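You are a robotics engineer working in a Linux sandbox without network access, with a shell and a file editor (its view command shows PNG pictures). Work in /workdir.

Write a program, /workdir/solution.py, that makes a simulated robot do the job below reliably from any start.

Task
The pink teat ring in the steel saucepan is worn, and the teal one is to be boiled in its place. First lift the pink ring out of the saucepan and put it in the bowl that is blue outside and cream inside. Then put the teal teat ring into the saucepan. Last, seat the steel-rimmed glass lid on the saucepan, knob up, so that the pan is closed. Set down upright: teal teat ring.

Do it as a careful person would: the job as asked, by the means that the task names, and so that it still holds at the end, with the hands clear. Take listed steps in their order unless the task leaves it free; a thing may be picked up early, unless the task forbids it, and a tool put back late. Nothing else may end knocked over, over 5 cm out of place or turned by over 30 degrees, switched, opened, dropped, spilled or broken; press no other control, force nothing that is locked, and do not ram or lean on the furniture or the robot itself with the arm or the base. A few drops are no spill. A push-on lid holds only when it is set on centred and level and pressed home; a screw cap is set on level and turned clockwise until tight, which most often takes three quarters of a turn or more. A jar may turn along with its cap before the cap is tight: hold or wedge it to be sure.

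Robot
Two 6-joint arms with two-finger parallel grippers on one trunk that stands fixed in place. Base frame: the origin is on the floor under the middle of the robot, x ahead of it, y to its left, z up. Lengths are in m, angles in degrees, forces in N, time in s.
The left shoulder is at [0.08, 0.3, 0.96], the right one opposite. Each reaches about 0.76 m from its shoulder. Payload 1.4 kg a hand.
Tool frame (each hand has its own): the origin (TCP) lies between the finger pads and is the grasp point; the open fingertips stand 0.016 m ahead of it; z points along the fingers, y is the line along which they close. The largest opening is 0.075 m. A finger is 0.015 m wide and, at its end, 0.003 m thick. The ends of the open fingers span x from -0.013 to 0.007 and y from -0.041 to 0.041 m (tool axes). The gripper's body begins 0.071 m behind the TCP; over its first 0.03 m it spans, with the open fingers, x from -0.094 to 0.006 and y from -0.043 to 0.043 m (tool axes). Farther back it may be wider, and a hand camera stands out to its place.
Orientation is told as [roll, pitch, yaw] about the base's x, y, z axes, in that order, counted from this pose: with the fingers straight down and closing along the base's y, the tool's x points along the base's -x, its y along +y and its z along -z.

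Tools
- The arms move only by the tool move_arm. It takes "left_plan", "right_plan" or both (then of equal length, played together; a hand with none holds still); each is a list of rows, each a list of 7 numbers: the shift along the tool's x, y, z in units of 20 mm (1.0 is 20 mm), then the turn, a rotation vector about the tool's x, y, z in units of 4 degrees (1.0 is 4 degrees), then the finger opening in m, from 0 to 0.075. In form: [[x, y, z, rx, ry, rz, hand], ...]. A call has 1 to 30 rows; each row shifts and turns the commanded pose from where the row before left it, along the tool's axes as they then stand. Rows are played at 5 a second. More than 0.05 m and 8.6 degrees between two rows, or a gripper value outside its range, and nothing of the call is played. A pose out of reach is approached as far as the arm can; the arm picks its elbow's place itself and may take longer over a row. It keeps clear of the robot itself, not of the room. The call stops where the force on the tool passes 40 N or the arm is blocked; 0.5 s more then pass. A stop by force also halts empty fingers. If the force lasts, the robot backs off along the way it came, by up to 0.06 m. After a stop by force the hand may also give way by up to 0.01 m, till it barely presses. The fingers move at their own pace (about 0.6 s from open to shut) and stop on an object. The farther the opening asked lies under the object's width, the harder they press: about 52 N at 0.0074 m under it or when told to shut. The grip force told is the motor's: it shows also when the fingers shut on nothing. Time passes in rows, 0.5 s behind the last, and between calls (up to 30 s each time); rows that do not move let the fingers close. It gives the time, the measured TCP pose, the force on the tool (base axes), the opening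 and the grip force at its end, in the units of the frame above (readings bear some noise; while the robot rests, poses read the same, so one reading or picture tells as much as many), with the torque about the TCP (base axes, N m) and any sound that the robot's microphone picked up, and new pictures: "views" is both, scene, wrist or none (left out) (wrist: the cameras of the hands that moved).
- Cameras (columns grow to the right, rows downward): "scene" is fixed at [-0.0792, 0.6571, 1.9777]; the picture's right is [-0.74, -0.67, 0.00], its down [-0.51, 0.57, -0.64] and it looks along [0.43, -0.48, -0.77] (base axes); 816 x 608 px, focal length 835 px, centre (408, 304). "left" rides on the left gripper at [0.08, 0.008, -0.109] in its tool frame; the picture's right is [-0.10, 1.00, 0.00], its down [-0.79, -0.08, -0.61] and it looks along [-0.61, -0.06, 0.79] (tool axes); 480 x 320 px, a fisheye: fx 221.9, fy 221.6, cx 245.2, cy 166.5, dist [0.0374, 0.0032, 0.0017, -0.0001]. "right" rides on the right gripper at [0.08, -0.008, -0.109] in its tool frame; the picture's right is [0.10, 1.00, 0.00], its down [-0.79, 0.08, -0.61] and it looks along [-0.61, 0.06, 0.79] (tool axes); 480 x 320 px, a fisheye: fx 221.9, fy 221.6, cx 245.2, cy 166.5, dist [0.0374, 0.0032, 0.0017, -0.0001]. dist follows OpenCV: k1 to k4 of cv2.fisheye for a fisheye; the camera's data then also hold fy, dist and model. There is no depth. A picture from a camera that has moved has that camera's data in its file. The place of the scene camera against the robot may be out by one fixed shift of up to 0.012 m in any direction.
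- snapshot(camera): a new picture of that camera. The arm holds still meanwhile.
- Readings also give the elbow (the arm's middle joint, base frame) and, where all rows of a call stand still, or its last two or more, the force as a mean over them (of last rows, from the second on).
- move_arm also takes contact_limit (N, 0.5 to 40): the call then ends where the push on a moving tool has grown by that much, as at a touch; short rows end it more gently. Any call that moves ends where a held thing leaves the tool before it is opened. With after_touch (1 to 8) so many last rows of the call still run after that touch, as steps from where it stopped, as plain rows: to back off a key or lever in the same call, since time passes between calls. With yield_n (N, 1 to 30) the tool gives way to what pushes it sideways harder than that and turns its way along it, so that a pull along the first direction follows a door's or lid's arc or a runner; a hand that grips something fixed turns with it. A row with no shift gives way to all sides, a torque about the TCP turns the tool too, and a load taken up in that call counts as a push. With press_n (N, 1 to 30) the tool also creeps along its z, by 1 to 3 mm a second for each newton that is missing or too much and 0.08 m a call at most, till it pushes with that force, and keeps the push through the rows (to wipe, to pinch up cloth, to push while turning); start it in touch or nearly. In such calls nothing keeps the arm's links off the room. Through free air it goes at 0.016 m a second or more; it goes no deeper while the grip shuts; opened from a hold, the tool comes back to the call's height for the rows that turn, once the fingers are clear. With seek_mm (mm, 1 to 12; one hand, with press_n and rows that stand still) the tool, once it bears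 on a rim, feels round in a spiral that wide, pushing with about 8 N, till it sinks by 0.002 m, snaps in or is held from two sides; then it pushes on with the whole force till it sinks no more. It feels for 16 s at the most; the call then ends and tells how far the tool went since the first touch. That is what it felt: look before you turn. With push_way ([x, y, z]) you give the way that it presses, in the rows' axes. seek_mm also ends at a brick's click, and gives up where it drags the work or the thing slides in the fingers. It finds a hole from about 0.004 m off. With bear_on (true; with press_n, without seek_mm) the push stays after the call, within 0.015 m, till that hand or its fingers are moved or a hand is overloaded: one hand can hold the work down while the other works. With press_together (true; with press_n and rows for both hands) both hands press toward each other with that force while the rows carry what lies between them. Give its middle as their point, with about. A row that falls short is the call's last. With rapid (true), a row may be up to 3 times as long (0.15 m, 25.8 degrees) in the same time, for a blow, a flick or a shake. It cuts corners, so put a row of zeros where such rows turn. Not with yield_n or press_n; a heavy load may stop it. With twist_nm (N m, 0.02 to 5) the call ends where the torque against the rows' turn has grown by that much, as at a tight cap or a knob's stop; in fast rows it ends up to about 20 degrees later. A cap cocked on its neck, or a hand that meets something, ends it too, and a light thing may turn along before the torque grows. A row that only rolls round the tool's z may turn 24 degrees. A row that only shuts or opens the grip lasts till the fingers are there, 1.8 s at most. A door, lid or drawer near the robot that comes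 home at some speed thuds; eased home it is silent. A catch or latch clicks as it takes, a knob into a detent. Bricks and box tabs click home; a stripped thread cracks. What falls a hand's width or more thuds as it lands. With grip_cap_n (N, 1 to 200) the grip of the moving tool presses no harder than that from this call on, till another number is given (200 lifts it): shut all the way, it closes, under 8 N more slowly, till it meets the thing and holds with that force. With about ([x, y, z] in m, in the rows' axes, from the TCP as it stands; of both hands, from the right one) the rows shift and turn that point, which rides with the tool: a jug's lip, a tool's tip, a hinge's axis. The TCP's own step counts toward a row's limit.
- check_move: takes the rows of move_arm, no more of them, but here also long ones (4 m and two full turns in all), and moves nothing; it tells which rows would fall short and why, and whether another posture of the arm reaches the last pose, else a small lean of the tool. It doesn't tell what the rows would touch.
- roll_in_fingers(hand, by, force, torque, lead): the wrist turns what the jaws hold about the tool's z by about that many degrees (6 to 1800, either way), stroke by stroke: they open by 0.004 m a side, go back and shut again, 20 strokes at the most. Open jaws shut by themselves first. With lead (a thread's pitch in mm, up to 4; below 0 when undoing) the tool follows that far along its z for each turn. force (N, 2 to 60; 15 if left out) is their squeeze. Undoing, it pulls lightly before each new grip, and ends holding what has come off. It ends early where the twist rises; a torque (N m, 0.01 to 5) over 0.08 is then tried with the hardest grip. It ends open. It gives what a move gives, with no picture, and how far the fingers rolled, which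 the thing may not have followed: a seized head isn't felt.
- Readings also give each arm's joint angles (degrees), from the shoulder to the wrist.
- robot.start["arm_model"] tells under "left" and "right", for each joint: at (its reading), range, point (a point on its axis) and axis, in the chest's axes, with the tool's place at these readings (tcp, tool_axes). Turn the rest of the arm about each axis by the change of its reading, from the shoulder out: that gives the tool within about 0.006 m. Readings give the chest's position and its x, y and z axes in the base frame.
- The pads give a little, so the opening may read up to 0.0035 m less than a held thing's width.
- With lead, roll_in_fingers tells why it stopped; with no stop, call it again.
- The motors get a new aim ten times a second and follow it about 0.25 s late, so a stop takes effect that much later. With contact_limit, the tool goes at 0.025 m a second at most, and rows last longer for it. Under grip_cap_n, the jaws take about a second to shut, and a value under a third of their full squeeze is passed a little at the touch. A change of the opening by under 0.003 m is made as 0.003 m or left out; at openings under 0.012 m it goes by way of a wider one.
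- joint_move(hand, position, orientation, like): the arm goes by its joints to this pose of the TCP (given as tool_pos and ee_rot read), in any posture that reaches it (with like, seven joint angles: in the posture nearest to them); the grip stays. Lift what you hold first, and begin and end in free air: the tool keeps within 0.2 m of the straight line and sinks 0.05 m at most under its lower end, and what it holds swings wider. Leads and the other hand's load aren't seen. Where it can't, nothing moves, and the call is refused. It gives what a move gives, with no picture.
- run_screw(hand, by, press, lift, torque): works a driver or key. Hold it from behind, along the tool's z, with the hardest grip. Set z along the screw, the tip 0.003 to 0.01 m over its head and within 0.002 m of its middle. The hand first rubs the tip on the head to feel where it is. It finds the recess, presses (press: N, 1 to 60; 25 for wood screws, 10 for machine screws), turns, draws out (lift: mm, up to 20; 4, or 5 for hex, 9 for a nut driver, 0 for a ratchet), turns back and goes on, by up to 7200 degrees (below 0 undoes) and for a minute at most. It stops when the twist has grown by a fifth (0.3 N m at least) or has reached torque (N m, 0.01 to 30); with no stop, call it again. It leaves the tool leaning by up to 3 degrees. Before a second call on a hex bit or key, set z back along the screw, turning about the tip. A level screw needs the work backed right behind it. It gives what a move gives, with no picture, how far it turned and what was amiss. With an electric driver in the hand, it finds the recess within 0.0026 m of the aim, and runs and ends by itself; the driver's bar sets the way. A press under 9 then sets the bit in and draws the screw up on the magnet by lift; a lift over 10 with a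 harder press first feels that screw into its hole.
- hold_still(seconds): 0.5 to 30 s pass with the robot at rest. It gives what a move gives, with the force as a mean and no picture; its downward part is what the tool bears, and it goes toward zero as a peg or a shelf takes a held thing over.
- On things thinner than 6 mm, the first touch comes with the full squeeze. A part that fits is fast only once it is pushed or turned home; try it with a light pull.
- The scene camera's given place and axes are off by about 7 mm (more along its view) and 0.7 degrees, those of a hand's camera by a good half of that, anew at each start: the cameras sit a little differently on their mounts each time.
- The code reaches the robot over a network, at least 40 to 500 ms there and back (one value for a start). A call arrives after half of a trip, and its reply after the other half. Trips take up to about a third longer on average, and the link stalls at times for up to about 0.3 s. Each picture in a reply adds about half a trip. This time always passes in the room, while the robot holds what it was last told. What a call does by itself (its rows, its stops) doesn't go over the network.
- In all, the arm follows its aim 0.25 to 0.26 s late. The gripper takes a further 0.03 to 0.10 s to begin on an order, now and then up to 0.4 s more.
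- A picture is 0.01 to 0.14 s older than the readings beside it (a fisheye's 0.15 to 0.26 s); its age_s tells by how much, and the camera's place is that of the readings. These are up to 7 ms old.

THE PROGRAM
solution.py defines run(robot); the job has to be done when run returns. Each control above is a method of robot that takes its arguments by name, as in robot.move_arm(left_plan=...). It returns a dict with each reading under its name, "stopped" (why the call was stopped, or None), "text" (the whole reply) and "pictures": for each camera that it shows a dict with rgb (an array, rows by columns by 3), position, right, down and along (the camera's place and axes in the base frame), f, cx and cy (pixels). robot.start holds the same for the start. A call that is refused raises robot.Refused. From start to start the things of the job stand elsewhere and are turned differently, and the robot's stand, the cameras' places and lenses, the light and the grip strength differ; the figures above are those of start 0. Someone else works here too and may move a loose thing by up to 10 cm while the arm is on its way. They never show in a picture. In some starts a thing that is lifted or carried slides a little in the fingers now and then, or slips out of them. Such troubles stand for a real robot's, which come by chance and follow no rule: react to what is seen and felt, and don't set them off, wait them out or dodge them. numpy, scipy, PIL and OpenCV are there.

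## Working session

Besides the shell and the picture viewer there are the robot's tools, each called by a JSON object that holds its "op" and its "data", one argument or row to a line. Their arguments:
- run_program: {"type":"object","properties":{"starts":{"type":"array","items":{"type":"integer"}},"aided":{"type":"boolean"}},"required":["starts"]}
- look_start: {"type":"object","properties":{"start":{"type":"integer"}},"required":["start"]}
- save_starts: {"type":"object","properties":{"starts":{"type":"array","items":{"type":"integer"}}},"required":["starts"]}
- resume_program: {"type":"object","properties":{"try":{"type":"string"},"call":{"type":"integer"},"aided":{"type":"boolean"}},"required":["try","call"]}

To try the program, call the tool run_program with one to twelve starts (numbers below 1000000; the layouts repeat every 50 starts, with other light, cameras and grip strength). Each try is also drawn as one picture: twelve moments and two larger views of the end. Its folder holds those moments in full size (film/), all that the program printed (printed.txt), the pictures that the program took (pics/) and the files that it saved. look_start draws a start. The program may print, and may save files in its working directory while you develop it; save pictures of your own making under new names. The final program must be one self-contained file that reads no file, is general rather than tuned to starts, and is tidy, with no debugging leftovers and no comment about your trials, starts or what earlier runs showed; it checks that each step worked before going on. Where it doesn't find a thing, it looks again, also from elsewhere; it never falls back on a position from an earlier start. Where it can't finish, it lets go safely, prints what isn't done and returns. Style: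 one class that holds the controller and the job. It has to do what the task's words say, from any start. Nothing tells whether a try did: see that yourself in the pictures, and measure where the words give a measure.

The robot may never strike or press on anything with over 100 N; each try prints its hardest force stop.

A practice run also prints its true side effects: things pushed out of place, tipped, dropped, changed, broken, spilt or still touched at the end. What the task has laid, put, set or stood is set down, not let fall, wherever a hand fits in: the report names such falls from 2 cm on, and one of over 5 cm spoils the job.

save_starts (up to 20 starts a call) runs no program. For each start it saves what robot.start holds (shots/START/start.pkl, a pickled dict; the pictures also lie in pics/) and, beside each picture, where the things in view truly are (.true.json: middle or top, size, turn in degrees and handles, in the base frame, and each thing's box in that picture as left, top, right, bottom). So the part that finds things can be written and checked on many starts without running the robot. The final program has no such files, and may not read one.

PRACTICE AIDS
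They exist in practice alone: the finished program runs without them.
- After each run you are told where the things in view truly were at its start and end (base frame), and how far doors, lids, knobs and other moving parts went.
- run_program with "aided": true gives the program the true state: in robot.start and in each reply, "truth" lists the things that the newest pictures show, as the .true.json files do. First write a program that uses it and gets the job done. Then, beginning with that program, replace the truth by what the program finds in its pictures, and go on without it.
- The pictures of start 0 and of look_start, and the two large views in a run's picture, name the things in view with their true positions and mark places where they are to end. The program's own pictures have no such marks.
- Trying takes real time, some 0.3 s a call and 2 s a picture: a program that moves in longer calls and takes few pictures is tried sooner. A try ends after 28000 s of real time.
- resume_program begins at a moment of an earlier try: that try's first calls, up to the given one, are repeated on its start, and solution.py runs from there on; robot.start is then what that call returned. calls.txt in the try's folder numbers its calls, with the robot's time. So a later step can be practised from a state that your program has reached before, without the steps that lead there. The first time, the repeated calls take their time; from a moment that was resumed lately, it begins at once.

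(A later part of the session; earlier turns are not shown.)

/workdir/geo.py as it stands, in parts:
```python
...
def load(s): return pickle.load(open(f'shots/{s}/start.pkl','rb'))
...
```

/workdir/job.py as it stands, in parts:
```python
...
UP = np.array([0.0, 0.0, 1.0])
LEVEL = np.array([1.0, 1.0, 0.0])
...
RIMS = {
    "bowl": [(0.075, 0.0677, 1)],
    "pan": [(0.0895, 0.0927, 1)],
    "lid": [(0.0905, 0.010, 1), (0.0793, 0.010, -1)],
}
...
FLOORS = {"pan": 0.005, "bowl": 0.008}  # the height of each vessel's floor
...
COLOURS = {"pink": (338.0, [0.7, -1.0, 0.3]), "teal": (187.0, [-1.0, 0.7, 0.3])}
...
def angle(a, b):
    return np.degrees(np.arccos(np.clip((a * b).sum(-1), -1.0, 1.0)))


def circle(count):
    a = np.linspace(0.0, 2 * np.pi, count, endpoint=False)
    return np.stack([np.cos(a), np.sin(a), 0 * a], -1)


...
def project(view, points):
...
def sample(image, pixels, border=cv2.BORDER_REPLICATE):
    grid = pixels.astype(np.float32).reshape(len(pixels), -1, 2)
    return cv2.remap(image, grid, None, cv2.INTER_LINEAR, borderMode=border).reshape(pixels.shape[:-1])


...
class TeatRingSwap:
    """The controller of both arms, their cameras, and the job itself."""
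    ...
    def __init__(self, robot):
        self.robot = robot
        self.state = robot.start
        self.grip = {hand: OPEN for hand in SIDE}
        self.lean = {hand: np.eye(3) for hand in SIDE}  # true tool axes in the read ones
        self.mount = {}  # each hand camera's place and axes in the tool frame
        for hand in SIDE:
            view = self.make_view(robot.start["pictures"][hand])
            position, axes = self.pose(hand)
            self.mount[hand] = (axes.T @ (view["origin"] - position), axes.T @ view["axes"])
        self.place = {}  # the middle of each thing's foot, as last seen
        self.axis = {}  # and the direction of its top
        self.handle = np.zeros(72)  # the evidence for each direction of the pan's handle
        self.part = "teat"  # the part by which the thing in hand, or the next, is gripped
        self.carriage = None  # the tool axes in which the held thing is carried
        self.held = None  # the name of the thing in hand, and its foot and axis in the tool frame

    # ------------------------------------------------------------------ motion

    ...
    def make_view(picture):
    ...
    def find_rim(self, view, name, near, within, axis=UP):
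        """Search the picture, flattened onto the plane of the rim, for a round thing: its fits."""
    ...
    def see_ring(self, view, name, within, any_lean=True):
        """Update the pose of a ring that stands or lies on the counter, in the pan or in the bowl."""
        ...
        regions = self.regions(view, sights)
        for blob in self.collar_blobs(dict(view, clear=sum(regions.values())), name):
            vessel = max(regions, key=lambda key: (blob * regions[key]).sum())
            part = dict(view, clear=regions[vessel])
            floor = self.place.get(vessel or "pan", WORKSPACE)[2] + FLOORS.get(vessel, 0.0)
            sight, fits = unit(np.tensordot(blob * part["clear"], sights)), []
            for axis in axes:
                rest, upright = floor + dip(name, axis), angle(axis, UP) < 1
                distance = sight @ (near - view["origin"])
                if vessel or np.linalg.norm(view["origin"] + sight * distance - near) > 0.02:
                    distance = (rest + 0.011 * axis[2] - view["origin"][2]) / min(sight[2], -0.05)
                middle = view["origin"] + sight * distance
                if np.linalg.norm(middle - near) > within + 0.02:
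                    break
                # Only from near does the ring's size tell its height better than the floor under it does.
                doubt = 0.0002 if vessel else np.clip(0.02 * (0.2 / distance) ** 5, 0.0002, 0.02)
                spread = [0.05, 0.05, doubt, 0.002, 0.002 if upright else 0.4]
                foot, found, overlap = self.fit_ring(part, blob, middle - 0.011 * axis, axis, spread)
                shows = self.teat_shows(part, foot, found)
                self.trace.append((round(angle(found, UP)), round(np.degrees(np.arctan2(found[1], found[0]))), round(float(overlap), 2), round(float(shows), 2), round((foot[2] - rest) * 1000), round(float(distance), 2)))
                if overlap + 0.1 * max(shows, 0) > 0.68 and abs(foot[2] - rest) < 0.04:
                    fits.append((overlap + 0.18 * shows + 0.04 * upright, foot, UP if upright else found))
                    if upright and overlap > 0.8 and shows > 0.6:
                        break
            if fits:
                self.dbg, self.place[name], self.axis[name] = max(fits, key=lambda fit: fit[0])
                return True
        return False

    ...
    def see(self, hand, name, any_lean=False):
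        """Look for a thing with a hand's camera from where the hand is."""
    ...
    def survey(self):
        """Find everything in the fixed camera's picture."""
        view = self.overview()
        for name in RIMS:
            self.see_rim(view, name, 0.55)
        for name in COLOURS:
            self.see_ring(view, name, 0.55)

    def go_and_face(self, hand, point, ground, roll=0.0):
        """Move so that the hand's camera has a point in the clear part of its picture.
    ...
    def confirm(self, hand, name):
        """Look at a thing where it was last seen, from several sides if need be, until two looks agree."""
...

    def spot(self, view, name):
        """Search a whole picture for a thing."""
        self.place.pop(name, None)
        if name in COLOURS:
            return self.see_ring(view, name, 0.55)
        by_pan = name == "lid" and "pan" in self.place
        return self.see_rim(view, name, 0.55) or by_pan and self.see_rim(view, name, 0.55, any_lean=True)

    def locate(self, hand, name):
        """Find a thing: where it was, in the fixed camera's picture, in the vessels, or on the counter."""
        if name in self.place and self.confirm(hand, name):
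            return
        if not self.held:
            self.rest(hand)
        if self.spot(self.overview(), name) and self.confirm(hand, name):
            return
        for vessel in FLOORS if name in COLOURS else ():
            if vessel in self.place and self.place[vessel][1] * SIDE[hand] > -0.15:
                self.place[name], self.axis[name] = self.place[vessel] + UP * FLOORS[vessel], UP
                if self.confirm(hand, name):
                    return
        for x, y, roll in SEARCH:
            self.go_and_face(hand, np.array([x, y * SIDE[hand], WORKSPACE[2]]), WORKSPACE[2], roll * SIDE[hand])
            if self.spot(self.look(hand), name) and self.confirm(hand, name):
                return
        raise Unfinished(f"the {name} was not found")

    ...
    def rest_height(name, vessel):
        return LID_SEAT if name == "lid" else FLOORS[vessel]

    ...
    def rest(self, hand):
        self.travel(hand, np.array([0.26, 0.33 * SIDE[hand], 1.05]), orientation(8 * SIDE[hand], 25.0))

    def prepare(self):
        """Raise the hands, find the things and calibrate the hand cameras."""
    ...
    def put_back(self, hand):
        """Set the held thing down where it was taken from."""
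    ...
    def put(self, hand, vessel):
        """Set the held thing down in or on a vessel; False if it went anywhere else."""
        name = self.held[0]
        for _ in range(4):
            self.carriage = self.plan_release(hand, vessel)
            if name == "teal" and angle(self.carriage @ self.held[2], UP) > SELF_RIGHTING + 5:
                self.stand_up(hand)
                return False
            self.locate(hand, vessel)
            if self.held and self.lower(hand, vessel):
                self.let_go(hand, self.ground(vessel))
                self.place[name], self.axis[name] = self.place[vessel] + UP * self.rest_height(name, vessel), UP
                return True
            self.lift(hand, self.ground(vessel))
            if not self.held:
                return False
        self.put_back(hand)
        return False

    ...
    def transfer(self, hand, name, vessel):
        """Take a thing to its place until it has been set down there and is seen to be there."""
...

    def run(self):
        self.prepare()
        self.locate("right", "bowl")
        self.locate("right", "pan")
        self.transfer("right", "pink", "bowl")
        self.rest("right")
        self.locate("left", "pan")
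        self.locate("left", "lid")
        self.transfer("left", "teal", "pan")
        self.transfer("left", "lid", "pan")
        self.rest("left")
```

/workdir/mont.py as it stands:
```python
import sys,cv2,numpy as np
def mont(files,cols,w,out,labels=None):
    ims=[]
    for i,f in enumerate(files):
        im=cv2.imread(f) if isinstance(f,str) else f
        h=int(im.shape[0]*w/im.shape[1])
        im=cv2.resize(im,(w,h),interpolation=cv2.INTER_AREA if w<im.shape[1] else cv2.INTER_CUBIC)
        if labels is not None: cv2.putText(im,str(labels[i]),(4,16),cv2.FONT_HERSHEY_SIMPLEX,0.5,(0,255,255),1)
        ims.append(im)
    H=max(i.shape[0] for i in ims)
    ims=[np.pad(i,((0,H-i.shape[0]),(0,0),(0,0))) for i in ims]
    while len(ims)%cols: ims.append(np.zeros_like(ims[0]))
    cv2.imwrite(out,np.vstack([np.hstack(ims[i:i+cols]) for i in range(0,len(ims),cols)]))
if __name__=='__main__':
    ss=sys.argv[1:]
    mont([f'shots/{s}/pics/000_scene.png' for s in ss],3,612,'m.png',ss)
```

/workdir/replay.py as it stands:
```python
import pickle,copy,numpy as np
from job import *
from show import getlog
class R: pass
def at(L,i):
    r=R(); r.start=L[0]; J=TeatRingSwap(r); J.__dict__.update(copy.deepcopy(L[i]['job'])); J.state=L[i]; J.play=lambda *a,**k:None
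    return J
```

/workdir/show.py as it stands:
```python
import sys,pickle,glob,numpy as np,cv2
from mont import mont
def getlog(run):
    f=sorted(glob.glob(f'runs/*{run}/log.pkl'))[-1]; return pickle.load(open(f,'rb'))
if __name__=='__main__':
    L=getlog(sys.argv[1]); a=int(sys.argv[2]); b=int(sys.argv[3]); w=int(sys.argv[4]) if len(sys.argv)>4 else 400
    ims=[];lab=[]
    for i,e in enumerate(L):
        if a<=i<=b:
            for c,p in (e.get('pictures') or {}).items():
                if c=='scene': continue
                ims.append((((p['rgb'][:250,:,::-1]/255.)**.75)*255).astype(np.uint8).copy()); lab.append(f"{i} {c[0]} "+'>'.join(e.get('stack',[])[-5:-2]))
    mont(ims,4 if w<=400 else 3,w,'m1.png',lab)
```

View /workdir/m1.png

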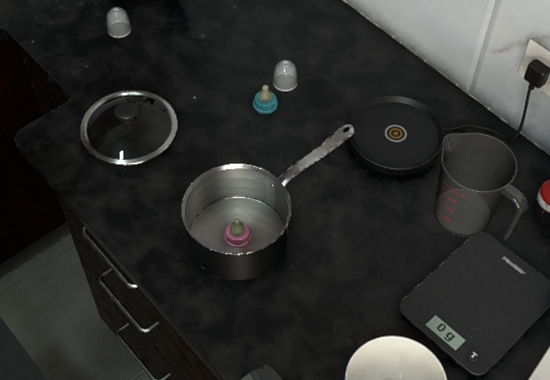

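```bash
cd /workdir && cat > t_d.py <<'EOF'
from replay import *
from mont import mont
import glob
ims=[];lab=[]
for d in sorted(glob.glob('runs/016_*'))+sorted(glob.glob('runs/015_*')):
    L=pickle.load(open(d+'/log.pkl','rb'))
    e=[e for e in L if e['call']=='snapshot'][0]
    r=R(); r.start=L[0]; J=TeatRingSwap(r); v=J.make_view(e['pictures']['scene'])
    T=np.array([x['centre'] for x in e['truth'] if 'bowl' in x['name']][0])
    f=max([f for f in J.find_rim(v,'bowl',T*LEVEL+UP*.85,.06)],key=lambda f:f[2]); foot=f[0]
    radius, height, _ = RIMS['bowl'][0]
    red, green, blue = np.moveaxis(v["colour"], -1, 0)
    wall = [foot + circle(60) * radius * r + UP * height * z for r, z in ((1.0, 0.95), (0.95, 0.7), (0.85, 0.45))]
    b=sample((blue - np.maximum(red, green)) / (v["grey"] + 15), project(v, np.array(wall)))
    b2=sample((blue - red) / (v["grey"] + 15), project(v, np.array(wall)))
    print(d,round(f[2],2),round(angle(f[1],UP),1),np.round([(b>t).mean() for t in (.1,.15,.2)],2),np.round([(b2>t).mean() for t in (.2,.3,.4)],2))
    cx,cy=project(v,foot+UP*.04).astype(int); h=60
    a=cv2.copyMakeBorder((((e['pictures']['scene']['rgb'][...,::-1]/255.)**.6)*255).astype(np.uint8),h,h,h,h,cv2.BORDER_CONSTANT)
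    ims.append(cv2.resize(a[cy:cy+2*h,cx:cx+2*h],(200,200))); lab.append(d[-8:])
mont(ims,6,200,'m1.png',lab)
EOF
python t_d.py
```

```text
runs/016_start202 0.89 1.0 [0.45 0.42 0.39] [0.41 0.34 0.27]
runs/016_start203 0.99 1.1 [0.43 0.38 0.35] [0.39 0.31 0.09]
runs/016_start205 1.0 0.2 [0.45 0.38 0.32] [0.36 0.28 0.19]
runs/016_start207 0.98 0.7 [0.47 0.44 0.4 ] [0.43 0.33 0.25]
runs/016_start208 0.88 1.4 [0.42 0.37 0.34] [0.36 0.28 0.21]
runs/016_start209 1.0 0.3 [0.45 0.39 0.29] [0.39 0.27 0.18]
runs/016_start211 1.0 0.5 [0.31 0.22 0.17] [0.21 0.12 0.01]
runs/016_start212 0.96 0.7 [0.43 0.37 0.31] [0.36 0.25 0.06]
runs/016_start213 0.98 6.4 [0.01 0.   0.  ] [0. 0. 0.]
runs/016_start216 0.99 0.5 [0.45 0.36 0.28] [0.35 0.23 0.09]
runs/016_start218 0.99 0.7 [0.46 0.36 0.26] [0.33 0.23 0.11]
runs/016_start25 0.82 0.7 [0.37 0.36 0.32] [0.34 0.28 0.21]
runs/015_start0 1.0 0.6 [0.45 0.43 0.39] [0.43 0.35 0.17]
runs/015_start15 1.0 1.5 [0.47 0.41 0.32] [0.38 0.28 0.22]
runs/015_start17 1.0 0.7 [0.48 0.42 0.34] [0.41 0.3  0.19]
runs/015_start19 0.9 4.9 [0.34 0.24 0.17] [0.24 0.17 0.15]
runs/015_start25 0.82 0.7 [0.37 0.36 0.32] [0.34 0.28 0.21]
runs/015_start40 1.0 0.5 [0.41 0.33 0.26] [0.3  0.22 0.07]
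```

View /workdir/m1.png

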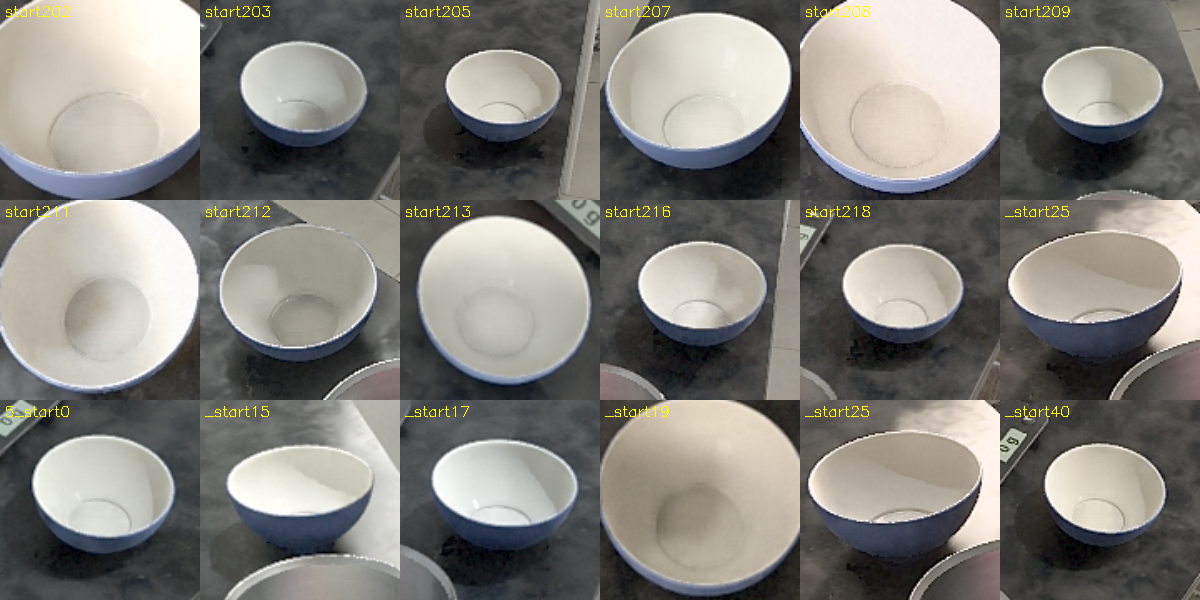

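```bash
cd /workdir && python - <<'EOF'
s=open('job.py').read()
s=s.replace('''        for name in COLOURS:
            self.see_ring(view, name, 0.55)

    def go_and_face''','''        self.see_ring(view, "teal", 0.55)

    def go_and_face''')
s=s.replace('''        """Find everything in the fixed camera's picture."""''','''        """Find what stands on the counter in the fixed camera's picture."""''')
s=s.replace('''        self.held = None  # the name of the thing in hand, and its foot and axis in the tool frame
''','''        self.held = None  # the name of the thing in hand, and its foot and axis in the tool frame
        self.taken = None  # the pose of the hand when it took that thing
''')
s=s.replace('''                self.place[name], self.axis[name] = self.place[vessel] + UP * FLOORS[vessel], UP
                if self.confirm(hand, name):''','''                self.expect(name, vessel)
                if self.confirm(hand, name):''')
s=s.replace('''                self.place[name], self.axis[name] = self.place[vessel] + UP * self.rest_height(name, vessel), UP
                return True
''','''                self.expect(name, vessel)
                return True
''')
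s=s.replace('''    def spot(self, view, name):''','''    def expect(self, name, vessel):
        """Have the next look for a thing begin at the middle of a vessel."""
        self.place[name], self.axis[name] = self.place[vessel] + UP * self.rest_height(name, vessel), UP

    def spot(self, view, name):''')
a=s.index("    def run(self):")
s=s[:a]+'''    def clear_pan(self, hand):
        self.locate(hand, "bowl")
        self.locate(hand, "pan")
        self.expect("pink", "pan")
        self.transfer(hand, "pink", "bowl")

    def fill_pan(self, hand):
        self.locate(hand, "pan")
        self.locate(hand, "lid")
        self.transfer(hand, "teal", "pan")

    def close_pan(self, hand):
        self.transfer(hand, "lid", "pan")

    def run(self):
        steps = [
            ("right", self.clear_pan, "put the pink ring into the bowl"),
            ("left", self.fill_pan, "stand the teal ring in the saucepan"),
            ("left", self.close_pan, "seat the lid on the saucepan"),
        ]
        hand = "right"
        try:
            self.prepare()
            while steps:
                if hand != steps[0][0]:
                    self.rest(hand)
                hand, step, _ = steps[0]
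                step(hand)
                steps.pop(0)
        except (Unfinished, self.robot.Refused) as trouble:
            print(f"Stopped: {trouble}. Not done: {'; '.join(words for _, _, words in steps)}.")
            if self.held:
                self.put_back(hand)
        self.rest(hand)
'''
open('job.py','w').write(s)
EOF
cp job.py v5.py; cat solution.py | head -3
```

```text
import sys; sys.path.insert(0,'/workdir')
import importlib,job,dev; importlib.reload(job); importlib.reload(dev)
from job import *
```

{"op": "run_program", "data": {
  "starts": [209,213,207,202,220,221,222,223],
  "aided": true
}}

```text
start 209: the program ran to its end; ended at 246 s after 148 calls; force stops 0; side effects: none; picture: runs/017_start209/film.png
truly, at the start (base frame, m): teat ring middle [0.5, 0.08, 0.881], turned -90.0 degrees; cereal bowl middle [0.462, -0.211, 0.884], turned -135.0 degrees; teat ring middle [0.738, 0.253, 0.876], turned -97.0 degrees; saucepan middle [0.583, 0.08, 0.899], turned 0.0 degrees; saucepan lid middle [0.572, 0.396, 0.879], turned 126.0 degrees; top drawer middle [0.549, 0.247, 0.706], slid to 0.0 (shut 0.0, open 0.38); kitchen scale tare button middle [0.632, -0.329, 0.869], slid to -0.0 (shut 0.0, open 0.002); spare teat cover middle [0.8, 0.3, 0.875], turned -90.0 degrees; kitchen scale middle [0.715, -0.27, 0.859], turned -87.0 degrees; teat cover middle [0.637, 0.633, 0.875], turned -90.0 degrees; middle drawer middle [0.539, 0.247, 0.478], slid to 0.0 (shut 0.0, open 0.38); pan cupboard left door middle [0.369, -0.236, 0.454], turned to 0.0 degrees (shut 0.0, open 100.0)
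truly, at the end (base frame, m): teat ring middle [0.461, -0.211, 0.884], turned -119.0 degrees; cereal bowl middle [0.462, -0.211, 0.884], turned -135.0 degrees; teat ring middle [0.738, 0.253, 0.876], turned -97.0 degrees; saucepan middle [0.583, 0.08, 0.899], turned 0.0 degrees; saucepan lid middle [0.572, 0.396, 0.879], turned 126.0 degrees; kitchen scale tare button middle [0.632, -0.329, 0.869], slid to -0.0 (shut 0.0, open 0.002)
truly, parts that move: top drawer slides from 0 (shut) to 380 (open) mm: 0 at the start, 0 to 0 on the way, 0 at the end; kitchen scale tare button slides from 0 (shut) to 2 (open) mm: -0 at the start, -0 to -0 on the way, -0 at the end; middle drawer slides from 0 (shut) to 380 (open) mm: 0 at the start, 0 to 0 on the way, 0 at the end; pan cupboard left door turns from 0 (shut) to 100 (open) degrees: 0 at the start, 0 to 0 on the way, 0 at the end; microwave door turns from 0 (shut) to 100 (open) degrees: 0 at the start, 0 to 0 on the way, 0 at the end; kettle switch turns from 0 (shut) to 14 (open) degrees: 0 at the start, 0 to 0 on the way, 0 at the end; kitchen timer dial turns from 0 (shut) to 355 (open) degrees: 0 at the start, 0 to 0 on the way, 0 at the end

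start 213: the program ran to its end; ended at 271 s after 153 calls; force stops 0; side effects: none; picture: runs/017_start213/film.png
truly, at the start (base frame, m): teat ring middle [0.55, 0.03, 0.881], turned -90.0 degrees; cereal bowl middle [0.541, -0.344, 0.884], turned -93.0 degrees; teat ring middle [0.782, 0.23, 0.876], turned -57.0 degrees; saucepan middle [0.633, 0.03, 0.899], turned 0.0 degrees; saucepan lid middle [0.548, 0.348, 0.879], turned 71.0 degrees; kitchen scale tare button middle [0.682, -0.379, 0.869], slid to -0.0 (shut 0.0, open 0.002); top drawer middle [0.599, 0.197, 0.706], slid to 0.0 (shut 0.0, open 0.38); kitchen scale middle [0.765, -0.32, 0.859], turned -87.0 degrees; teat cover middle [0.687, 0.583, 0.875], turned -90.0 degrees; pan cupboard left door middle [0.419, -0.286, 0.454], turned to 0.0 degrees (shut 0.0, open 100.0)
truly, at the end (base frame, m): teat ring middle [0.536, -0.343, 0.884], turned -129.0 degrees; cereal bowl middle [0.541, -0.344, 0.884], turned -93.0 degrees; teat ring middle [0.782, 0.23, 0.876], turned -57.0 degrees; saucepan middle [0.633, 0.03, 0.899], turned 0.0 degrees; saucepan lid middle [0.548, 0.348, 0.879], turned 71.0 degrees
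truly, parts that move: kitchen scale tare button slides from 0 (shut) to 2 (open) mm: -0 at the start, -0 to -0 on the way, -0 at the end; top drawer slides from 0 (shut) to 380 (open) mm: 0 at the start, 0 to 0 on the way, 0 at the end; pan cupboard left door turns from 0 (shut) to 100 (open) degrees: 0 at the start, 0 to 0 on the way, 0 at the end; microwave door turns from 0 (shut) to 100 (open) degrees: 0 at the start, 0 to 0 on the way, 0 at the end; kettle switch turns from 0 (shut) to 14 (open) degrees: 0 at the start, 0 to 0 on the way, 0 at the end; kettle lid turns from 0 (shut) to 85 (open) degrees: -0 at the start, -0 to -0 on the way, -0 at the end

start 207: the program ran to its end; ended at 250 s after 148 calls; force stops 0; side effects: none; picture: runs/017_start207/film.png
truly, at the start (base frame, m): teat ring middle [0.55, -0.02, 0.881], turned -90.0 degrees; cereal bowl middle [0.477, -0.294, 0.884], turned -128.0 degrees; teat ring middle [0.727, 0.206, 0.876], turned 3.0 degrees; saucepan middle [0.633, -0.02, 0.899], turned 0.0 degrees; saucepan lid middle [0.48, 0.235, 0.879], turned -111.0 degrees; top drawer middle [0.599, 0.147, 0.706], slid to 0.0 (shut 0.0, open 0.38); teat cover middle [0.687, 0.533, 0.875], turned -90.0 degrees; pan cupboard left door middle [0.419, -0.336, 0.454], turned to 0.0 degrees (shut 0.0, open 100.0)
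truly, at the end (base frame, m): teat ring middle [0.477, -0.294, 0.884], turned -120.0 degrees; cereal bowl middle [0.477, -0.294, 0.884], turned -128.0 degrees; teat ring middle [0.727, 0.206, 0.876], turned 3.0 degrees; saucepan middle [0.633, -0.02, 0.899], turned 0.0 degrees; saucepan lid middle [0.48, 0.235, 0.879], turned -111.0 degrees
truly, parts that move: top drawer slides from 0 (shut) to 380 (open) mm: 0 at the start, 0 to 0 on the way, 0 at the end; pan cupboard left door turns from 0 (shut) to 100 (open) degrees: 0 at the start, 0 to 0 on the way, 0 at the end; kitchen scale tare button slides from 0 (shut) to 2 (open) mm: -0 at the start, -0 to -0 on the way, -0 at the end; kettle switch turns from 0 (shut) to 14 (open) degrees: 0 at the start, 0 to 0 on the way, 0 at the end; kettle lid turns from 0 (shut) to 85 (open) degrees: -0 at the start, -0 to -0 on the way, -0 at the end

start 202: the program ran to its end; ended at 265 s after 184 calls; force stops 0; side effects: none; picture: runs/017_start202/film.png
truly, at the start (base frame, m): teat ring middle [0.5, 0.08, 0.881], turned -90.0 degrees; cereal bowl middle [0.471, -0.2, 0.884], turned -7.0 degrees; teat ring middle [0.698, 0.275, 0.876], turned -25.0 degrees; saucepan middle [0.583, 0.08, 0.899], turned 0.0 degrees; saucepan lid middle [0.527, 0.292, 0.879], turned -76.0 degrees; top drawer middle [0.549, 0.247, 0.706], slid to 0.0 (shut 0.0, open 0.38); spare teat cover middle [0.8, 0.3, 0.875], turned -90.0 degrees; kitchen scale middle [0.715, -0.27, 0.859], turned -87.0 degrees; teat cover middle [0.637, 0.633, 0.875], turned -90.0 degrees; middle drawer middle [0.539, 0.247, 0.478], slid to 0.0 (shut 0.0, open 0.38); pan cupboard left door middle [0.369, -0.236, 0.454],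 turned to 0.0 degrees (shut 0.0, open 100.0)
truly, at the end (base frame, m): teat ring middle [0.472, -0.203, 0.884], turned -103.0 degrees; cereal bowl middle [0.471, -0.2, 0.884], turned -7.0 degrees; teat ring middle [0.698, 0.275, 0.876], turned -25.0 degrees; saucepan middle [0.583, 0.08, 0.899], turned 0.0 degrees; saucepan lid middle [0.527, 0.292, 0.879], turned -76.0 degrees
truly, parts that move: top drawer slides from 0 (shut) to 380 (open) mm: 0 at the start, 0 to 0 on the way, 0 at the end; middle drawer slides from 0 (shut) to 380 (open) mm: 0 at the start, 0 to 0 on the way, 0 at the end; pan cupboard left door turns from 0 (shut) to 100 (open) degrees: 0 at the start, 0 to 0 on the way, 0 at the end; kitchen scale tare button slides from 0 (shut) to 2 (open) mm: -0 at the start, -0 to -0 on the way, -0 at the end; microwave door turns from 0 (shut) to 100 (open) degrees: 0 at the start, 0 to 0 on the way, 0 at the end; kettle switch turns from 0 (shut) to 14 (open) degrees: 0 at the start, 0 to 0 on the way, 0 at the end

start 220: the program ran to its end; ended at 259 s after 167 calls; force stops 0; side effects: none; picture: runs/017_start220/film.png
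truly, at the start (base frame, m): teat ring middle [0.5, -0.02, 0.881], turned -90.0 degrees; cereal bowl middle [0.446, -0.213, 0.884], turned 97.0 degrees; teat ring middle [0.674, 0.182, 0.876], turned 111.0 degrees; saucepan middle [0.583, -0.02, 0.899], turned 0.0 degrees; saucepan lid middle [0.454, 0.291, 0.879], turned 139.0 degrees; top drawer middle [0.549, 0.147, 0.706], slid to 0.0 (shut 0.0, open 0.38); teat cover middle [0.637, 0.533, 0.875], turned -90.0 degrees; kitchen scale middle [0.715, -0.37, 0.859], turned -87.0 degrees; spare teat cover middle [0.8, 0.2, 0.875], turned -90.0 degrees; pan cupboard left door middle [0.369, -0.336, 0.454], turned to 0.0 degrees (shut 0.0, open 100.0)
truly, at the end (base frame, m): teat ring middle [0.444, -0.215, 0.884], turned -110.0 degrees; cereal bowl middle [0.446, -0.213, 0.884], turned 97.0 degrees; teat ring middle [0.674, 0.182, 0.876], turned 111.0 degrees; saucepan middle [0.583, -0.02, 0.899], turned 0.0 degrees; saucepan lid middle [0.454, 0.291, 0.879], turned 139.0 degrees; kitchen scale tare button middle [0.632, -0.429, 0.869], slid to -0.0 (shut 0.0, open 0.002)
truly, parts that move: top drawer slides from 0 (shut) to 380 (open) mm: 0 at the start, 0 to 0 on the way, 0 at the end; pan cupboard left door turns from 0 (shut) to 100 (open) degrees: 0 at the start, 0 to 0 on the way, 0 at the end; kitchen scale tare button slides from 0 (shut) to 2 (open) mm: -0 at the start, -0 to -0 on the way, -0 at the end; kettle switch turns from 0 (shut) to 14 (open) degrees: 0 at the start, 0 to 0 on the way, 0 at the end

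start 221: the program ran to its end; ended at 239 s after 152 calls; force stops 0; side effects: none; picture: runs/017_start221/film.png
truly, at the start (base frame, m): teat ring middle [0.55, 0.03, 0.881], turned -90.0 degrees; cereal bowl middle [0.441, -0.197, 0.884], turned -170.0 degrees; teat ring middle [0.742, 0.216, 0.876], turned -175.0 degrees; saucepan middle [0.633, 0.03, 0.899], turned 0.0 degrees; saucepan lid middle [0.485, 0.308, 0.879], turned -31.0 degrees; top drawer middle [0.599, 0.197, 0.706], slid to 0.0 (shut 0.0, open 0.38); kitchen scale tare button middle [0.682, -0.379, 0.869], slid to -0.0 (shut 0.0, open 0.002); teat cover middle [0.687, 0.583, 0.875], turned -90.0 degrees; pan cupboard left door middle [0.419, -0.286, 0.454], turned to 0.0 degrees (shut 0.0, open 100.0)
truly, at the end (base frame, m): teat ring middle [0.437, -0.198, 0.884], turned -107.0 degrees; cereal bowl middle [0.441, -0.197, 0.884], turned -170.0 degrees; teat ring middle [0.742, 0.216, 0.876], turned -175.0 degrees; saucepan middle [0.633, 0.03, 0.899], turned 0.0 degrees; saucepan lid middle [0.485, 0.308, 0.879], turned -31.0 degrees
truly, parts that move: top drawer slides from 0 (shut) to 380 (open) mm: 0 at the start, 0 to 0 on the way, 0 at the end; kitchen scale tare button slides from 0 (shut) to 2 (open) mm: -0 at the start, -0 to -0 on the way, -0 at the end; pan cupboard left door turns from 0 (shut) to 100 (open) degrees: 0 at the start, 0 to 0 on the way, 0 at the end; kettle switch turns from 0 (shut) to 14 (open) degrees: 0 at the start, 0 to 0 on the way, 0 at the end; kettle lid turns from 0 (shut) to 85 (open) degrees: -0 at the start, -0 to -0 on the way, -0 at the end

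start 222: the program ran to its end; ended at 270 s after 147 calls; force stops 0; side effects: none; picture: runs/017_start222/film.png
truly, at the start (base frame, m): teat ring middle [0.5, 0.03, 0.881], turned -90.0 degrees; cereal bowl middle [0.441, -0.229, 0.884], turned 51.0 degrees; teat ring middle [0.735, 0.177, 0.876], turned -55.0 degrees; saucepan middle [0.583, 0.03, 0.899], turned 0.0 degrees; saucepan lid middle [0.42, 0.279, 0.879], turned -119.0 degrees; top drawer middle [0.549, 0.197, 0.706], slid to 0.0 (shut 0.0, open 0.38); kitchen scale tare button middle [0.632, -0.379, 0.869], slid to -0.0 (shut 0.0, open 0.002); kitchen scale middle [0.715, -0.32, 0.859], turned -87.0 degrees; teat cover middle [0.637, 0.583, 0.875], turned -90.0 degrees; pan cupboard left door middle [0.369, -0.286, 0.454], turned to 0.0 degrees (shut 0.0, open 100.0)
truly, at the end (base frame, m): teat ring middle [0.44, -0.23, 0.884], turned -116.0 degrees; cereal bowl middle [0.441, -0.229, 0.884], turned 51.0 degrees; teat ring middle [0.735, 0.177, 0.876], turned -55.0 degrees; saucepan middle [0.583, 0.03, 0.899], turned 0.0 degrees; saucepan lid middle [0.42, 0.279, 0.879], turned -119.0 degrees; kitchen scale tare button middle [0.632, -0.379, 0.869], slid to -0.0 (shut 0.0, open 0.002)
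truly, parts that move: top drawer slides from 0 (shut) to 380 (open) mm: 0 at the start, 0 to 0 on the way, 0 at the end; kitchen scale tare button slides from 0 (shut) to 2 (open) mm: -0 at the start, -0 to -0 on the way, -0 at the end; pan cupboard left door turns from 0 (shut) to 100 (open) degrees: 0 at the start, 0 to 0 on the way, 0 at the end; kettle switch turns from 0 (shut) to 14 (open) degrees: 0 at the start, 0 to 0 on the way, 0 at the end; kettle lid turns from 0 (shut) to 85 (open) degrees: -0 at the start, -0 to -0 on the way, -0 at the end

start 223: the program ran to its end; ended at 213 s after 147 calls; force stops 0; side effects: none; picture: runs/017_start223/film.png
truly, at the start (base frame, m): teat ring middle [0.5, 0.03, 0.881], turned -90.0 degrees; cereal bowl middle [0.458, -0.209, 0.884], turned -170.0 degrees; teat ring middle [0.71, 0.21, 0.876], turned 90.0 degrees; saucepan middle [0.583, 0.03, 0.899], turned 0.0 degrees; saucepan lid middle [0.42, 0.27, 0.879], turned 23.0 degrees; top drawer middle [0.549, 0.197, 0.706], slid to 0.0 (shut 0.0, open 0.38); kitchen scale tare button middle [0.632, -0.379, 0.869], slid to -0.0 (shut 0.0, open 0.002); kitchen scale middle [0.715, -0.32, 0.859], turned -87.0 degrees; pan cupboard left door middle [0.369, -0.286, 0.454], turned to 0.0 degrees (shut 0.0, open 100.0); teat cover middle [0.637, 0.583, 0.875], turned -90.0 degrees
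truly, at the end (base frame, m): teat ring middle [0.457, -0.211, 0.884], turned -115.0 degrees; cereal bowl middle [0.458, -0.209, 0.884], turned -170.0 degrees; teat ring middle [0.71, 0.21, 0.876], turned 90.0 degrees; saucepan middle [0.583, 0.03, 0.899], turned 0.0 degrees; saucepan lid middle [0.42, 0.27, 0.879], turned 23.0 degrees; kitchen scale tare button middle [0.632, -0.379, 0.869], slid to -0.0 (shut 0.0, open 0.002)
truly, parts that move: top drawer slides from 0 (shut) to 380 (open) mm: 0 at the start, 0 to 0 on the way, 0 at the end; kitchen scale tare button slides from 0 (shut) to 2 (open) mm: -0 at the start, -0 to -0 on the way, -0 at the end; pan cupboard left door turns from 0 (shut) to 100 (open) degrees: 0 at the start, 0 to 0 on the way, 0 at the end; kettle switch turns from 0 (shut) to 14 (open) degrees: 0 at the start, 0 to 0 on the way, 0 at the end; kettle lid turns from 0 (shut) to 85 (open) degrees: -0 at the start, -0 to -0 on the way, -0 at the end
```

```bash
cd /workdir && cat runs/017_start209/out.txt | cut -c1-150 | sed -n 1,70p
```

```text
locate bowl 0.0 True s0.93 [2.2 4.2 5.5] [0. 0. 1.]
locate bowl 0.0 True s1.06 [ 0.1 -0.  -0.1] [0. 0. 1.]
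locate pan 0.0 True s0.97 [-1.4  0.5  5.9] [0. 0. 1.]
locate pan 0.0 True s1.06 [ 0. -0.  0.] [0. 0. 1.]
locate pink 0.0 True s1.14 [-0.5 -0.2 -0.1] [0. 0. 1.]
check pink [ 3.590e+01  2.883e+02 -1.000e-01] 0.0
pink plan 0.0 34.0 0.0 cost 3.5 reach 0.0153 room 0.0203
pink 0.07 False s0.00 [ 2.1 -1.6  0.4] [0. 0. 1.] err [-1.8 -0.2 -6.6]
pink 0.042 False s0.00 [ 0.1 -0.1  0.4] [0. 0. 1.] err [-2.8 -0.9  5.7]
pink 0.018 False s0.00 [ 0.  -0.4 -0.3] [0. 0. 1.] err [0.9 0.3 1.6]
NOTE pink final [-1.6  0.2  0.1]
  held [5.7 0.  3.6] [-32.   -0.1 -47.1] s0.96 0.0097
pink release 0.0 34.0 0.0 cost 0.0 reach 0.1337 room 0.0286 off 0.2
  held [5.2 0.1 4.7] [-32.3   0.2 -47. ] s0.96 0.0097
locate bowl 0.0 True s1.06 [ 1.7 -0.9 -0.2] [0. 0. 1.]
pink release 0.0 34.0 0.0 cost 0.0 reach 0.1316 room 0.0286 off 0.5
  held [5.1 0.1 4.5] [-32.7   0.3 -46.7] s0.96 0.0097
put 0.13 True s0.99 [-1.9 -2.1 -1. ] err [-2.6  0.2  1.7]
  held [4.8 0.3 5.6] [-32.9   0.4 -46.6] s0.96 0.0097
put 0.07 True s1.01 [1.9 1.3 1.5] err [-0.1 -0.3  4.4]
  held [4.4 0.2 6.5] [-32.3   0.  -46.9] s0.94 0.0097
put 0.042 True s1.05 [-0.5  0.9 -0. ] err [-0.4  0.  -1.3]
down 0.018 err [ 0.  -0.1 -0.8]
down -0.003 err [-0.7 -1.2  0.7]
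locate pink 0.0 True s1.12 [-3.5  0.7 -0.3] [0. 0. 1.]
locate pink 0.0 True s1.11 [-0.  -0.  -0.1] [0. 0. 1.]
check pink [-3.  -0.3 -0.1] 0.0
locate pan 0.0 True s1.00 [-0.2  8.7 -8. ] [0. 0. 1.]
locate pan 0.0 True s1.09 [ 0.  -0.1  0.2] [0. 0. 1.]
locate lid 0.0 True s0.87 [-3.3  5.1  3.9] [0. 0. 1.]
locate lid 0.0 True s0.94 [ 0.1 -0.1 -0.3] [0. 0. 1.]
locate teal 0.0 True s1.13 [  5.6   3.9 -10.4] [0. 0. 1.]
locate teal 0.0 True s1.11 [ 7.3 -0.2 -5.8] [0. 0. 1.]
locate teal 0.0 True s1.09 [ 7.  -0.5 -5.6] [0. 0. 1.]
locate teal 0.0 True s1.07 [ 7.   1.1 -3.6] [0. 0. 1.]
locate teal 0.0 True s1.04 [ 6.1 -0.3 -4.2] [0. 0. 1.]
locate teal 0.0 True s1.01 [ 5.7 -0.5 -4.5] [0. 0. 1.]
locate teal 0.0 True s0.98 [ 5.8 -0.3 -4.5] [0. 0. 1.]
locate teal 0.0 False s0.98 [0. 0. 0.] [0. 0. 1.]
locate teal 0.0 True s1.12 [  5.4   4.6 -10.2] [0. 0. 1.]
locate teal 0.0 True s1.10 [ 7.5 -0.5 -5.9] [0. 0. 1.]
locate teal 0.0 True s1.08 [ 7.2 -0.4 -5.6] [0. 0. 1.]
locate teal 0.0 True s1.05 [ 7.3  0.6 -1.6] [0. 0. 1.]
locate teal 0.0 True s1.03 [ 5.4 -0.4 -4.1] [0. 0. 1.]
locate teal 0.0 True s1.00 [ 5.5 -0.5 -4.2] [0. 0. 1.]
locate teal 0.0 True s0.97 [ 5.6 -0.1 -4.3] [0. 0. 1.]
locate teal 0.0 False s0.97 [0. 0. 0.] [0. 0. 1.]
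locate teal 0.0 False s1.10 [0.3 0.  0.7] [0. 0. 1.]
locate teal 75.0 False s0.83 [ 0.7  0.6 -1.1] [0. 0. 1.]
NOTE detour
locate teal -75.0 False s1.00 [ 1.5 -2.9 -1.8] [0. 0. 1.]
locate teal 0.0 True s1.11 [12.9 -3.8 -2.1] [0. 0. 1.]
locate teal 0.0 True s1.12 [ 8.  -0.8 -6.5] [0. 0. 1.]
locate teal 0.0 True s1.11 [ 7.4 -0.9 -6. ] [0. 0. 1.]
locate teal 0.0 True s1.08 [ 7.1 -0.7 -6. ] [0. 0. 1.]
locate teal 0.0 True s1.06 [ 6.9  1.6 -4.1] [0. 0. 1.]
locate teal 0.0 True s1.04 [ 6.3 -0.5 -4.5] [0. 0. 1.]
locate teal 0.0 True s1.01 [ 5.9 -0.5 -4.6] [0. 0. 1.]
locate teal 0.0 True s0.98 [ 5.8 -0.4 -4.6] [0. 0. 1.]
locate teal 0.0 True s1.11 [ 6.3 -2.4 -8.1] [0. 0. 1.]
locate teal 0.0 True s1.10 [ 6.6 -0.7 -6.3] [0. 0. 1.]
locate teal 0.0 True s1.07 [ 6.6 -1.  -5.2] [0. 0. 1.]
locate teal 0.0 True s1.04 [ 6.2 -0.6 -5.5] [0. 0. 1.]
locate teal 0.0 True s1.04 [ 6.8  1.9 -2.6] [0. 0. 1.]
locate teal 0.0 True s1.02 [ 5.4 -0.8 -4.1] [0. 0. 1.]
locate teal 0.0 True s0.99 [ 5.4 -0.2 -4.2] [0. 0. 1.]
locate teal 0.0 False s0.99 [0. 0. 0.] [0. 0. 1.]
locate teal 0.0 True s1.10 [13.6 -0.3 -1.7] [0. 0. 1.]
locate teal 0.0 True s1.12 [ 8.  -0.7 -6.7] [0. 0. 1.]
locate teal 0.0 True s1.11 [ 8.3  1.6 -4.6] [0. 0. 1.]
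```

```bash
cd /workdir && python - <<'EOF'
s=open('job.py').read()
old=s[s.index("                distance = sight @ (near - view[\"origin\"])"):s.index("                spread = [0.05, 0.05, doubt")]
new='''                # Only from near does the ring's size tell its height better than the floor under it does.
                distance, doubt = sight @ (near - view["origin"]), 0.02
                if vessel or distance > 0.27 or np.linalg.norm(view["origin"] + sight * distance - near) > 0.02:
                    distance = (rest + 0.011 * axis[2] - view["origin"][2]) / min(sight[2], -0.05)
                    doubt = 0.0002 if vessel or distance > 0.27 else doubt
                middle = view["origin"] + sight * distance
                if np.linalg.norm(middle - near) > within + 0.02:
                    break
'''
s=s.replace(old,new)
open('job.py','w').write(s)
EOF
cat > t_d.py <<'EOF'
from replay import *
import glob,sys
for d in (sorted(glob.glob('runs/016_*'))+sorted(glob.glob('runs/015_*')))[int(sys.argv[1])::2]:
    L=pickle.load(open(d+'/log.pkl','rb'))
    ii=[i for i,e in enumerate(L) if i and e.get('pictures') and 'left' in e['pictures'] and 'transfer' in e['stack'] and 'see' in e['stack']][:5]
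    J=at(L,ii[1]); J.axis['teal']=UP; o=''
    for i in [ii[1]]+ii[1:]:
        J.state=L[i]; J.trace=[]; p=J.place['teal']; r=J.see('left','teal'); o+=f" {np.round((J.place['teal']-p)*1000).astype(int)}"+(f"{J.trace[0][2]:.2f},{J.trace[0][-1]}" if r else 'F')
    print(d[5:],o)
EOF
(python t_d.py 0 > o0.txt &  python t_d.py 1 > o1.txt; wait); cat o0.txt o1.txt
```

```text
016_start202  [-2  0  2]0.88,0.33 [0 0 0]0.88,0.33 [ 8  5 -3]0.91,0.21 [ 2  0 -1]0.91,0.19 [-1  2  0]0.92,0.16
016_start205  [-4  0  4]0.90,0.33 [0 0 0]0.90,0.33 [ 5  0 -1]0.92,0.23 [-1  0  1]0.94,0.2 [-1  0  0]0.94,0.17
016_start208  [-5  1  4]0.86,0.35 [0 0 0]0.86,0.35 [ 12  -2 -11]0.92,0.21 [-37  88   1]0.96,0.12 [-10   2   9]0.89,0.33
016_start211  [-3  0  3]0.89,0.34 [0 0 0]0.89,0.34 [ 6 -5 -3]0.91,0.23 [-1 -1  2]0.92,0.2 [ 0 -3  0]0.93,0.17
016_start213  [-7  2  7]0.90,0.36 [0 0 0]0.90,0.36 [10  4 -9]0.94,0.2 [1 0 1]0.93,0.18 [-2  3  1]0.84,0.16
016_start218  [0 0 0]0.90,0.3 [0 0 0]0.90,0.3 [ 4  1 -2]0.92,0.24 [0 2 0]0.92,0.21 [0 1 0]0.92,0.18
015_start0  [ 4  0 -2]0.90,0.36 [0 0 0]0.90,0.36 [-5  3  6]0.94,0.21 [2 1 0]0.95,0.18 [0 0 1]0.95,0.15
015_start17  [-7  2  5]0.90,0.38 [0 0 0]0.90,0.38 [ 8  6 -6]0.93,0.2 [1 1 1]0.93,0.19 [-1  0  1]0.94,0.17
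016_start203  [-2  0  2]0.90,0.36 [0 0 0]0.90,0.36 [ 6  5 -2]0.92,0.23 [1 0 0]0.93,0.2 [-2  1  1]0.94,0.17
016_start207  [-4  1  3]0.89,0.35 [0 0 0]0.89,0.35 [ 5 -6 -4]0.92,0.21 [-1  0  1]0.93,0.19 [-2  0  1]0.95,0.16
016_start209  [-6  0  5]0.89,0.36 [0 0 0]0.89,0.36 [ 12  -2 -10]0.92,0.21 [2 0 1]0.93,0.19 [ 1 -1  1]0.94,0.16
016_start212  [-1  0  1]0.90,0.35 [0 0 0]0.90,0.35 [2 0 0]0.92,0.23 [0 0 0]0.93,0.2 [-1  1  1]0.94,0.17
016_start216  [-2  0  2]0.89,0.35 [0 0 0]0.89,0.35 [ 8 -7 -5]0.91,0.21 [-1 -1  2]0.93,0.19 [-1 -2  1]0.93,0.16
016_start25  [-6  2  6]0.89,0.34 [0 0 0]0.89,0.34 [ 8  0 -4]0.92,0.2 [43 64  0]0.94,0.19 [-4  1  3]0.84,0.35
015_start15  [ 3 -1 -4]0.90,0.33 [0 0 0]0.90,0.33 [ 3  0 -2]0.90,0.24 [1 0 0]0.91,0.22 [ 0 -1  0]0.91,0.19
015_start19  [-6  0  5]0.86,0.33 [0 0 0]0.86,0.33 [ 11 -10  -6]0.93,0.21 [-1 -1  1]0.94,0.19 [ 0 -1  0]0.94,0.17
015_start40  [-2  0  2]0.90,0.33 [0 0 0]0.90,0.33 [67  3  0]0.91,0.28 [-1  0  0]0.91,0.34 [ 3 -1  2]0.92,0.21Traceback (most recent call last):
  File "/workdir/t_d.py", line 6, in <module>
    J=at(L,ii[1]); J.axis['teal']=UP; o=''
           ~~^^^
IndexError: list index out of range
```

```bash
cd /workdir && cat > dev.py <<'EOF'
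import pickle,sys,os,json,traceback,numpy as np
class Spy:
    """wraps the robot and logs every call; can open the fingers mid-move to practise the recovery from a slip"""
    def __init__(s,robot):
        s.r=robot; s.start=robot.start; s.Refused=robot.Refused; s.log=[dict(robot.start,call='start')]; s.job=None
        n=os.getcwd().split('start')[-1].split('_')[0].split('/')[0]
        s.drop=json.load(open('/workdir/drops.json')).get(n)
    def __getattr__(s,n):
        f=getattr(s.r,n)
        def g(**k):
            j=s.job
            fr=[x.name for x in traceback.extract_stack() if x.filename.endswith('job.py')]
            key=[a for a in k if a.endswith('_plan')]
            if s.drop and n=='move_arm' and j.held and j.held[0]==s.drop[0] and s.drop[1] in fr and 'move' in fr and len(k[key[0]])>3:
                rows=np.array(k[key[0]]); way=np.cumsum(np.linalg.norm(rows[:,:3],axis=1)); i=int(np.searchsorted(way,s.drop[2]*way[-1]))
                rows=rows[:i+1]; rows[-1,:6]*=1-(way[i]-s.drop[2]*way[-1])/max(np.linalg.norm(rows[-1,:3]),1e-6)
                f(**{key[0]:rows.tolist()+[[0]*6+[.075 if s.drop[0]=='lid' else .03]]*3}); r=dict(f(**{key[0]:[[0]*7]*4}),stopped='forced: the held thing left the tool')
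                print('NOTE forced drop',s.drop,r[key[0][:-5]+'_tool_pos']); s.drop=None
            else: r=f(**k)
            e=dict(r,call=n,args=k,stack=fr)
            if j is not None: e['job']=pickle.loads(pickle.dumps({a:b for a,b in j.__dict__.items() if a not in('robot','state','dbg')}))
            s.log.append(e)
            if r.get('stopped'): print('STOPPED',len(s.log)-1,r['stopped'])
            if r.get('pictures') and r.get('truth') and j is not None and s.verbose:
                print('   #%d'%(len(s.log)-1),'; '.join('%s t%d'%(np.round(x['centre'],3),x['tilt']) for x in r['truth'] if x['name'] in('teat ring','saucepan lid') and x['tilt']>3))
            return r
        return g
    verbose=False
    def save(s): pickle.dump(s.log,open('log.pkl','wb'))
EOF
cat > drops.json <<'EOF'
{"320":["pink","lift",0.7],"321":["pink","go_and_face",0.35],"322":["pink","go_and_face",0.9],"323":["teal","lift",0.9],"324":["teal","go_and_face",0.8],"326":["lid","go_and_face",0.5]}
EOF
cat > fin.py <<'EOF'
import glob,sys,os,pickle,numpy as np
n=sys.argv[1] if len(sys.argv)>1 and sys.argv[1]!='-' else sorted(os.listdir('runs'))[-1][:3]
for d in sorted(glob.glob(f'runs/{n}_*'),key=lambda x:int(x.split('start')[1])):
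    L=pickle.load(open(d+'/log.pkl','rb')); seen=set(); o=[]
    for i,e in enumerate(L):
        if not e.get('pictures'): continue
        for x in e.get('truth') or []:
            if x['name'] in('teat ring','saucepan lid') and x['tilt']>3 and not (e.get('job') or {}).get('held'):
                k=(x['name'],*np.round(x['centre'],2),round(x['tilt']/5))
                if k not in seen: seen.add(k); o.append('#%d %s %s t%d y%d'%(i,x['name'][-4:],np.round(x['centre'],3),x['tilt'],x['yaw']))
    print(d[5:],'; '.join(o))
EOF
ls runs/017_start209/; head -c 300 runs/017_start209/calls.txt
```

```text
calls.txt
film
film.png
log.pkl
out.txt
pics
printed.txt
solution.py
1 1.9 s move_arm
2 3.8 s move_arm
3 5.7 s move_arm
4 6.9 s move_arm
5 7.1 s snapshot
6 11.0 s move_arm
7 12.0 s move_arm
8 14.5 s move_arm
9 16.9 s move_arm
10 17.9 s move_arm
11 20.4 s move_arm
12 22.6 s move_arm
13 23.5 s move_arm
14 24.6 s move_arm
15 27.6 s move_arm
16 28.6 s move_arm
17 29.8 s 
```

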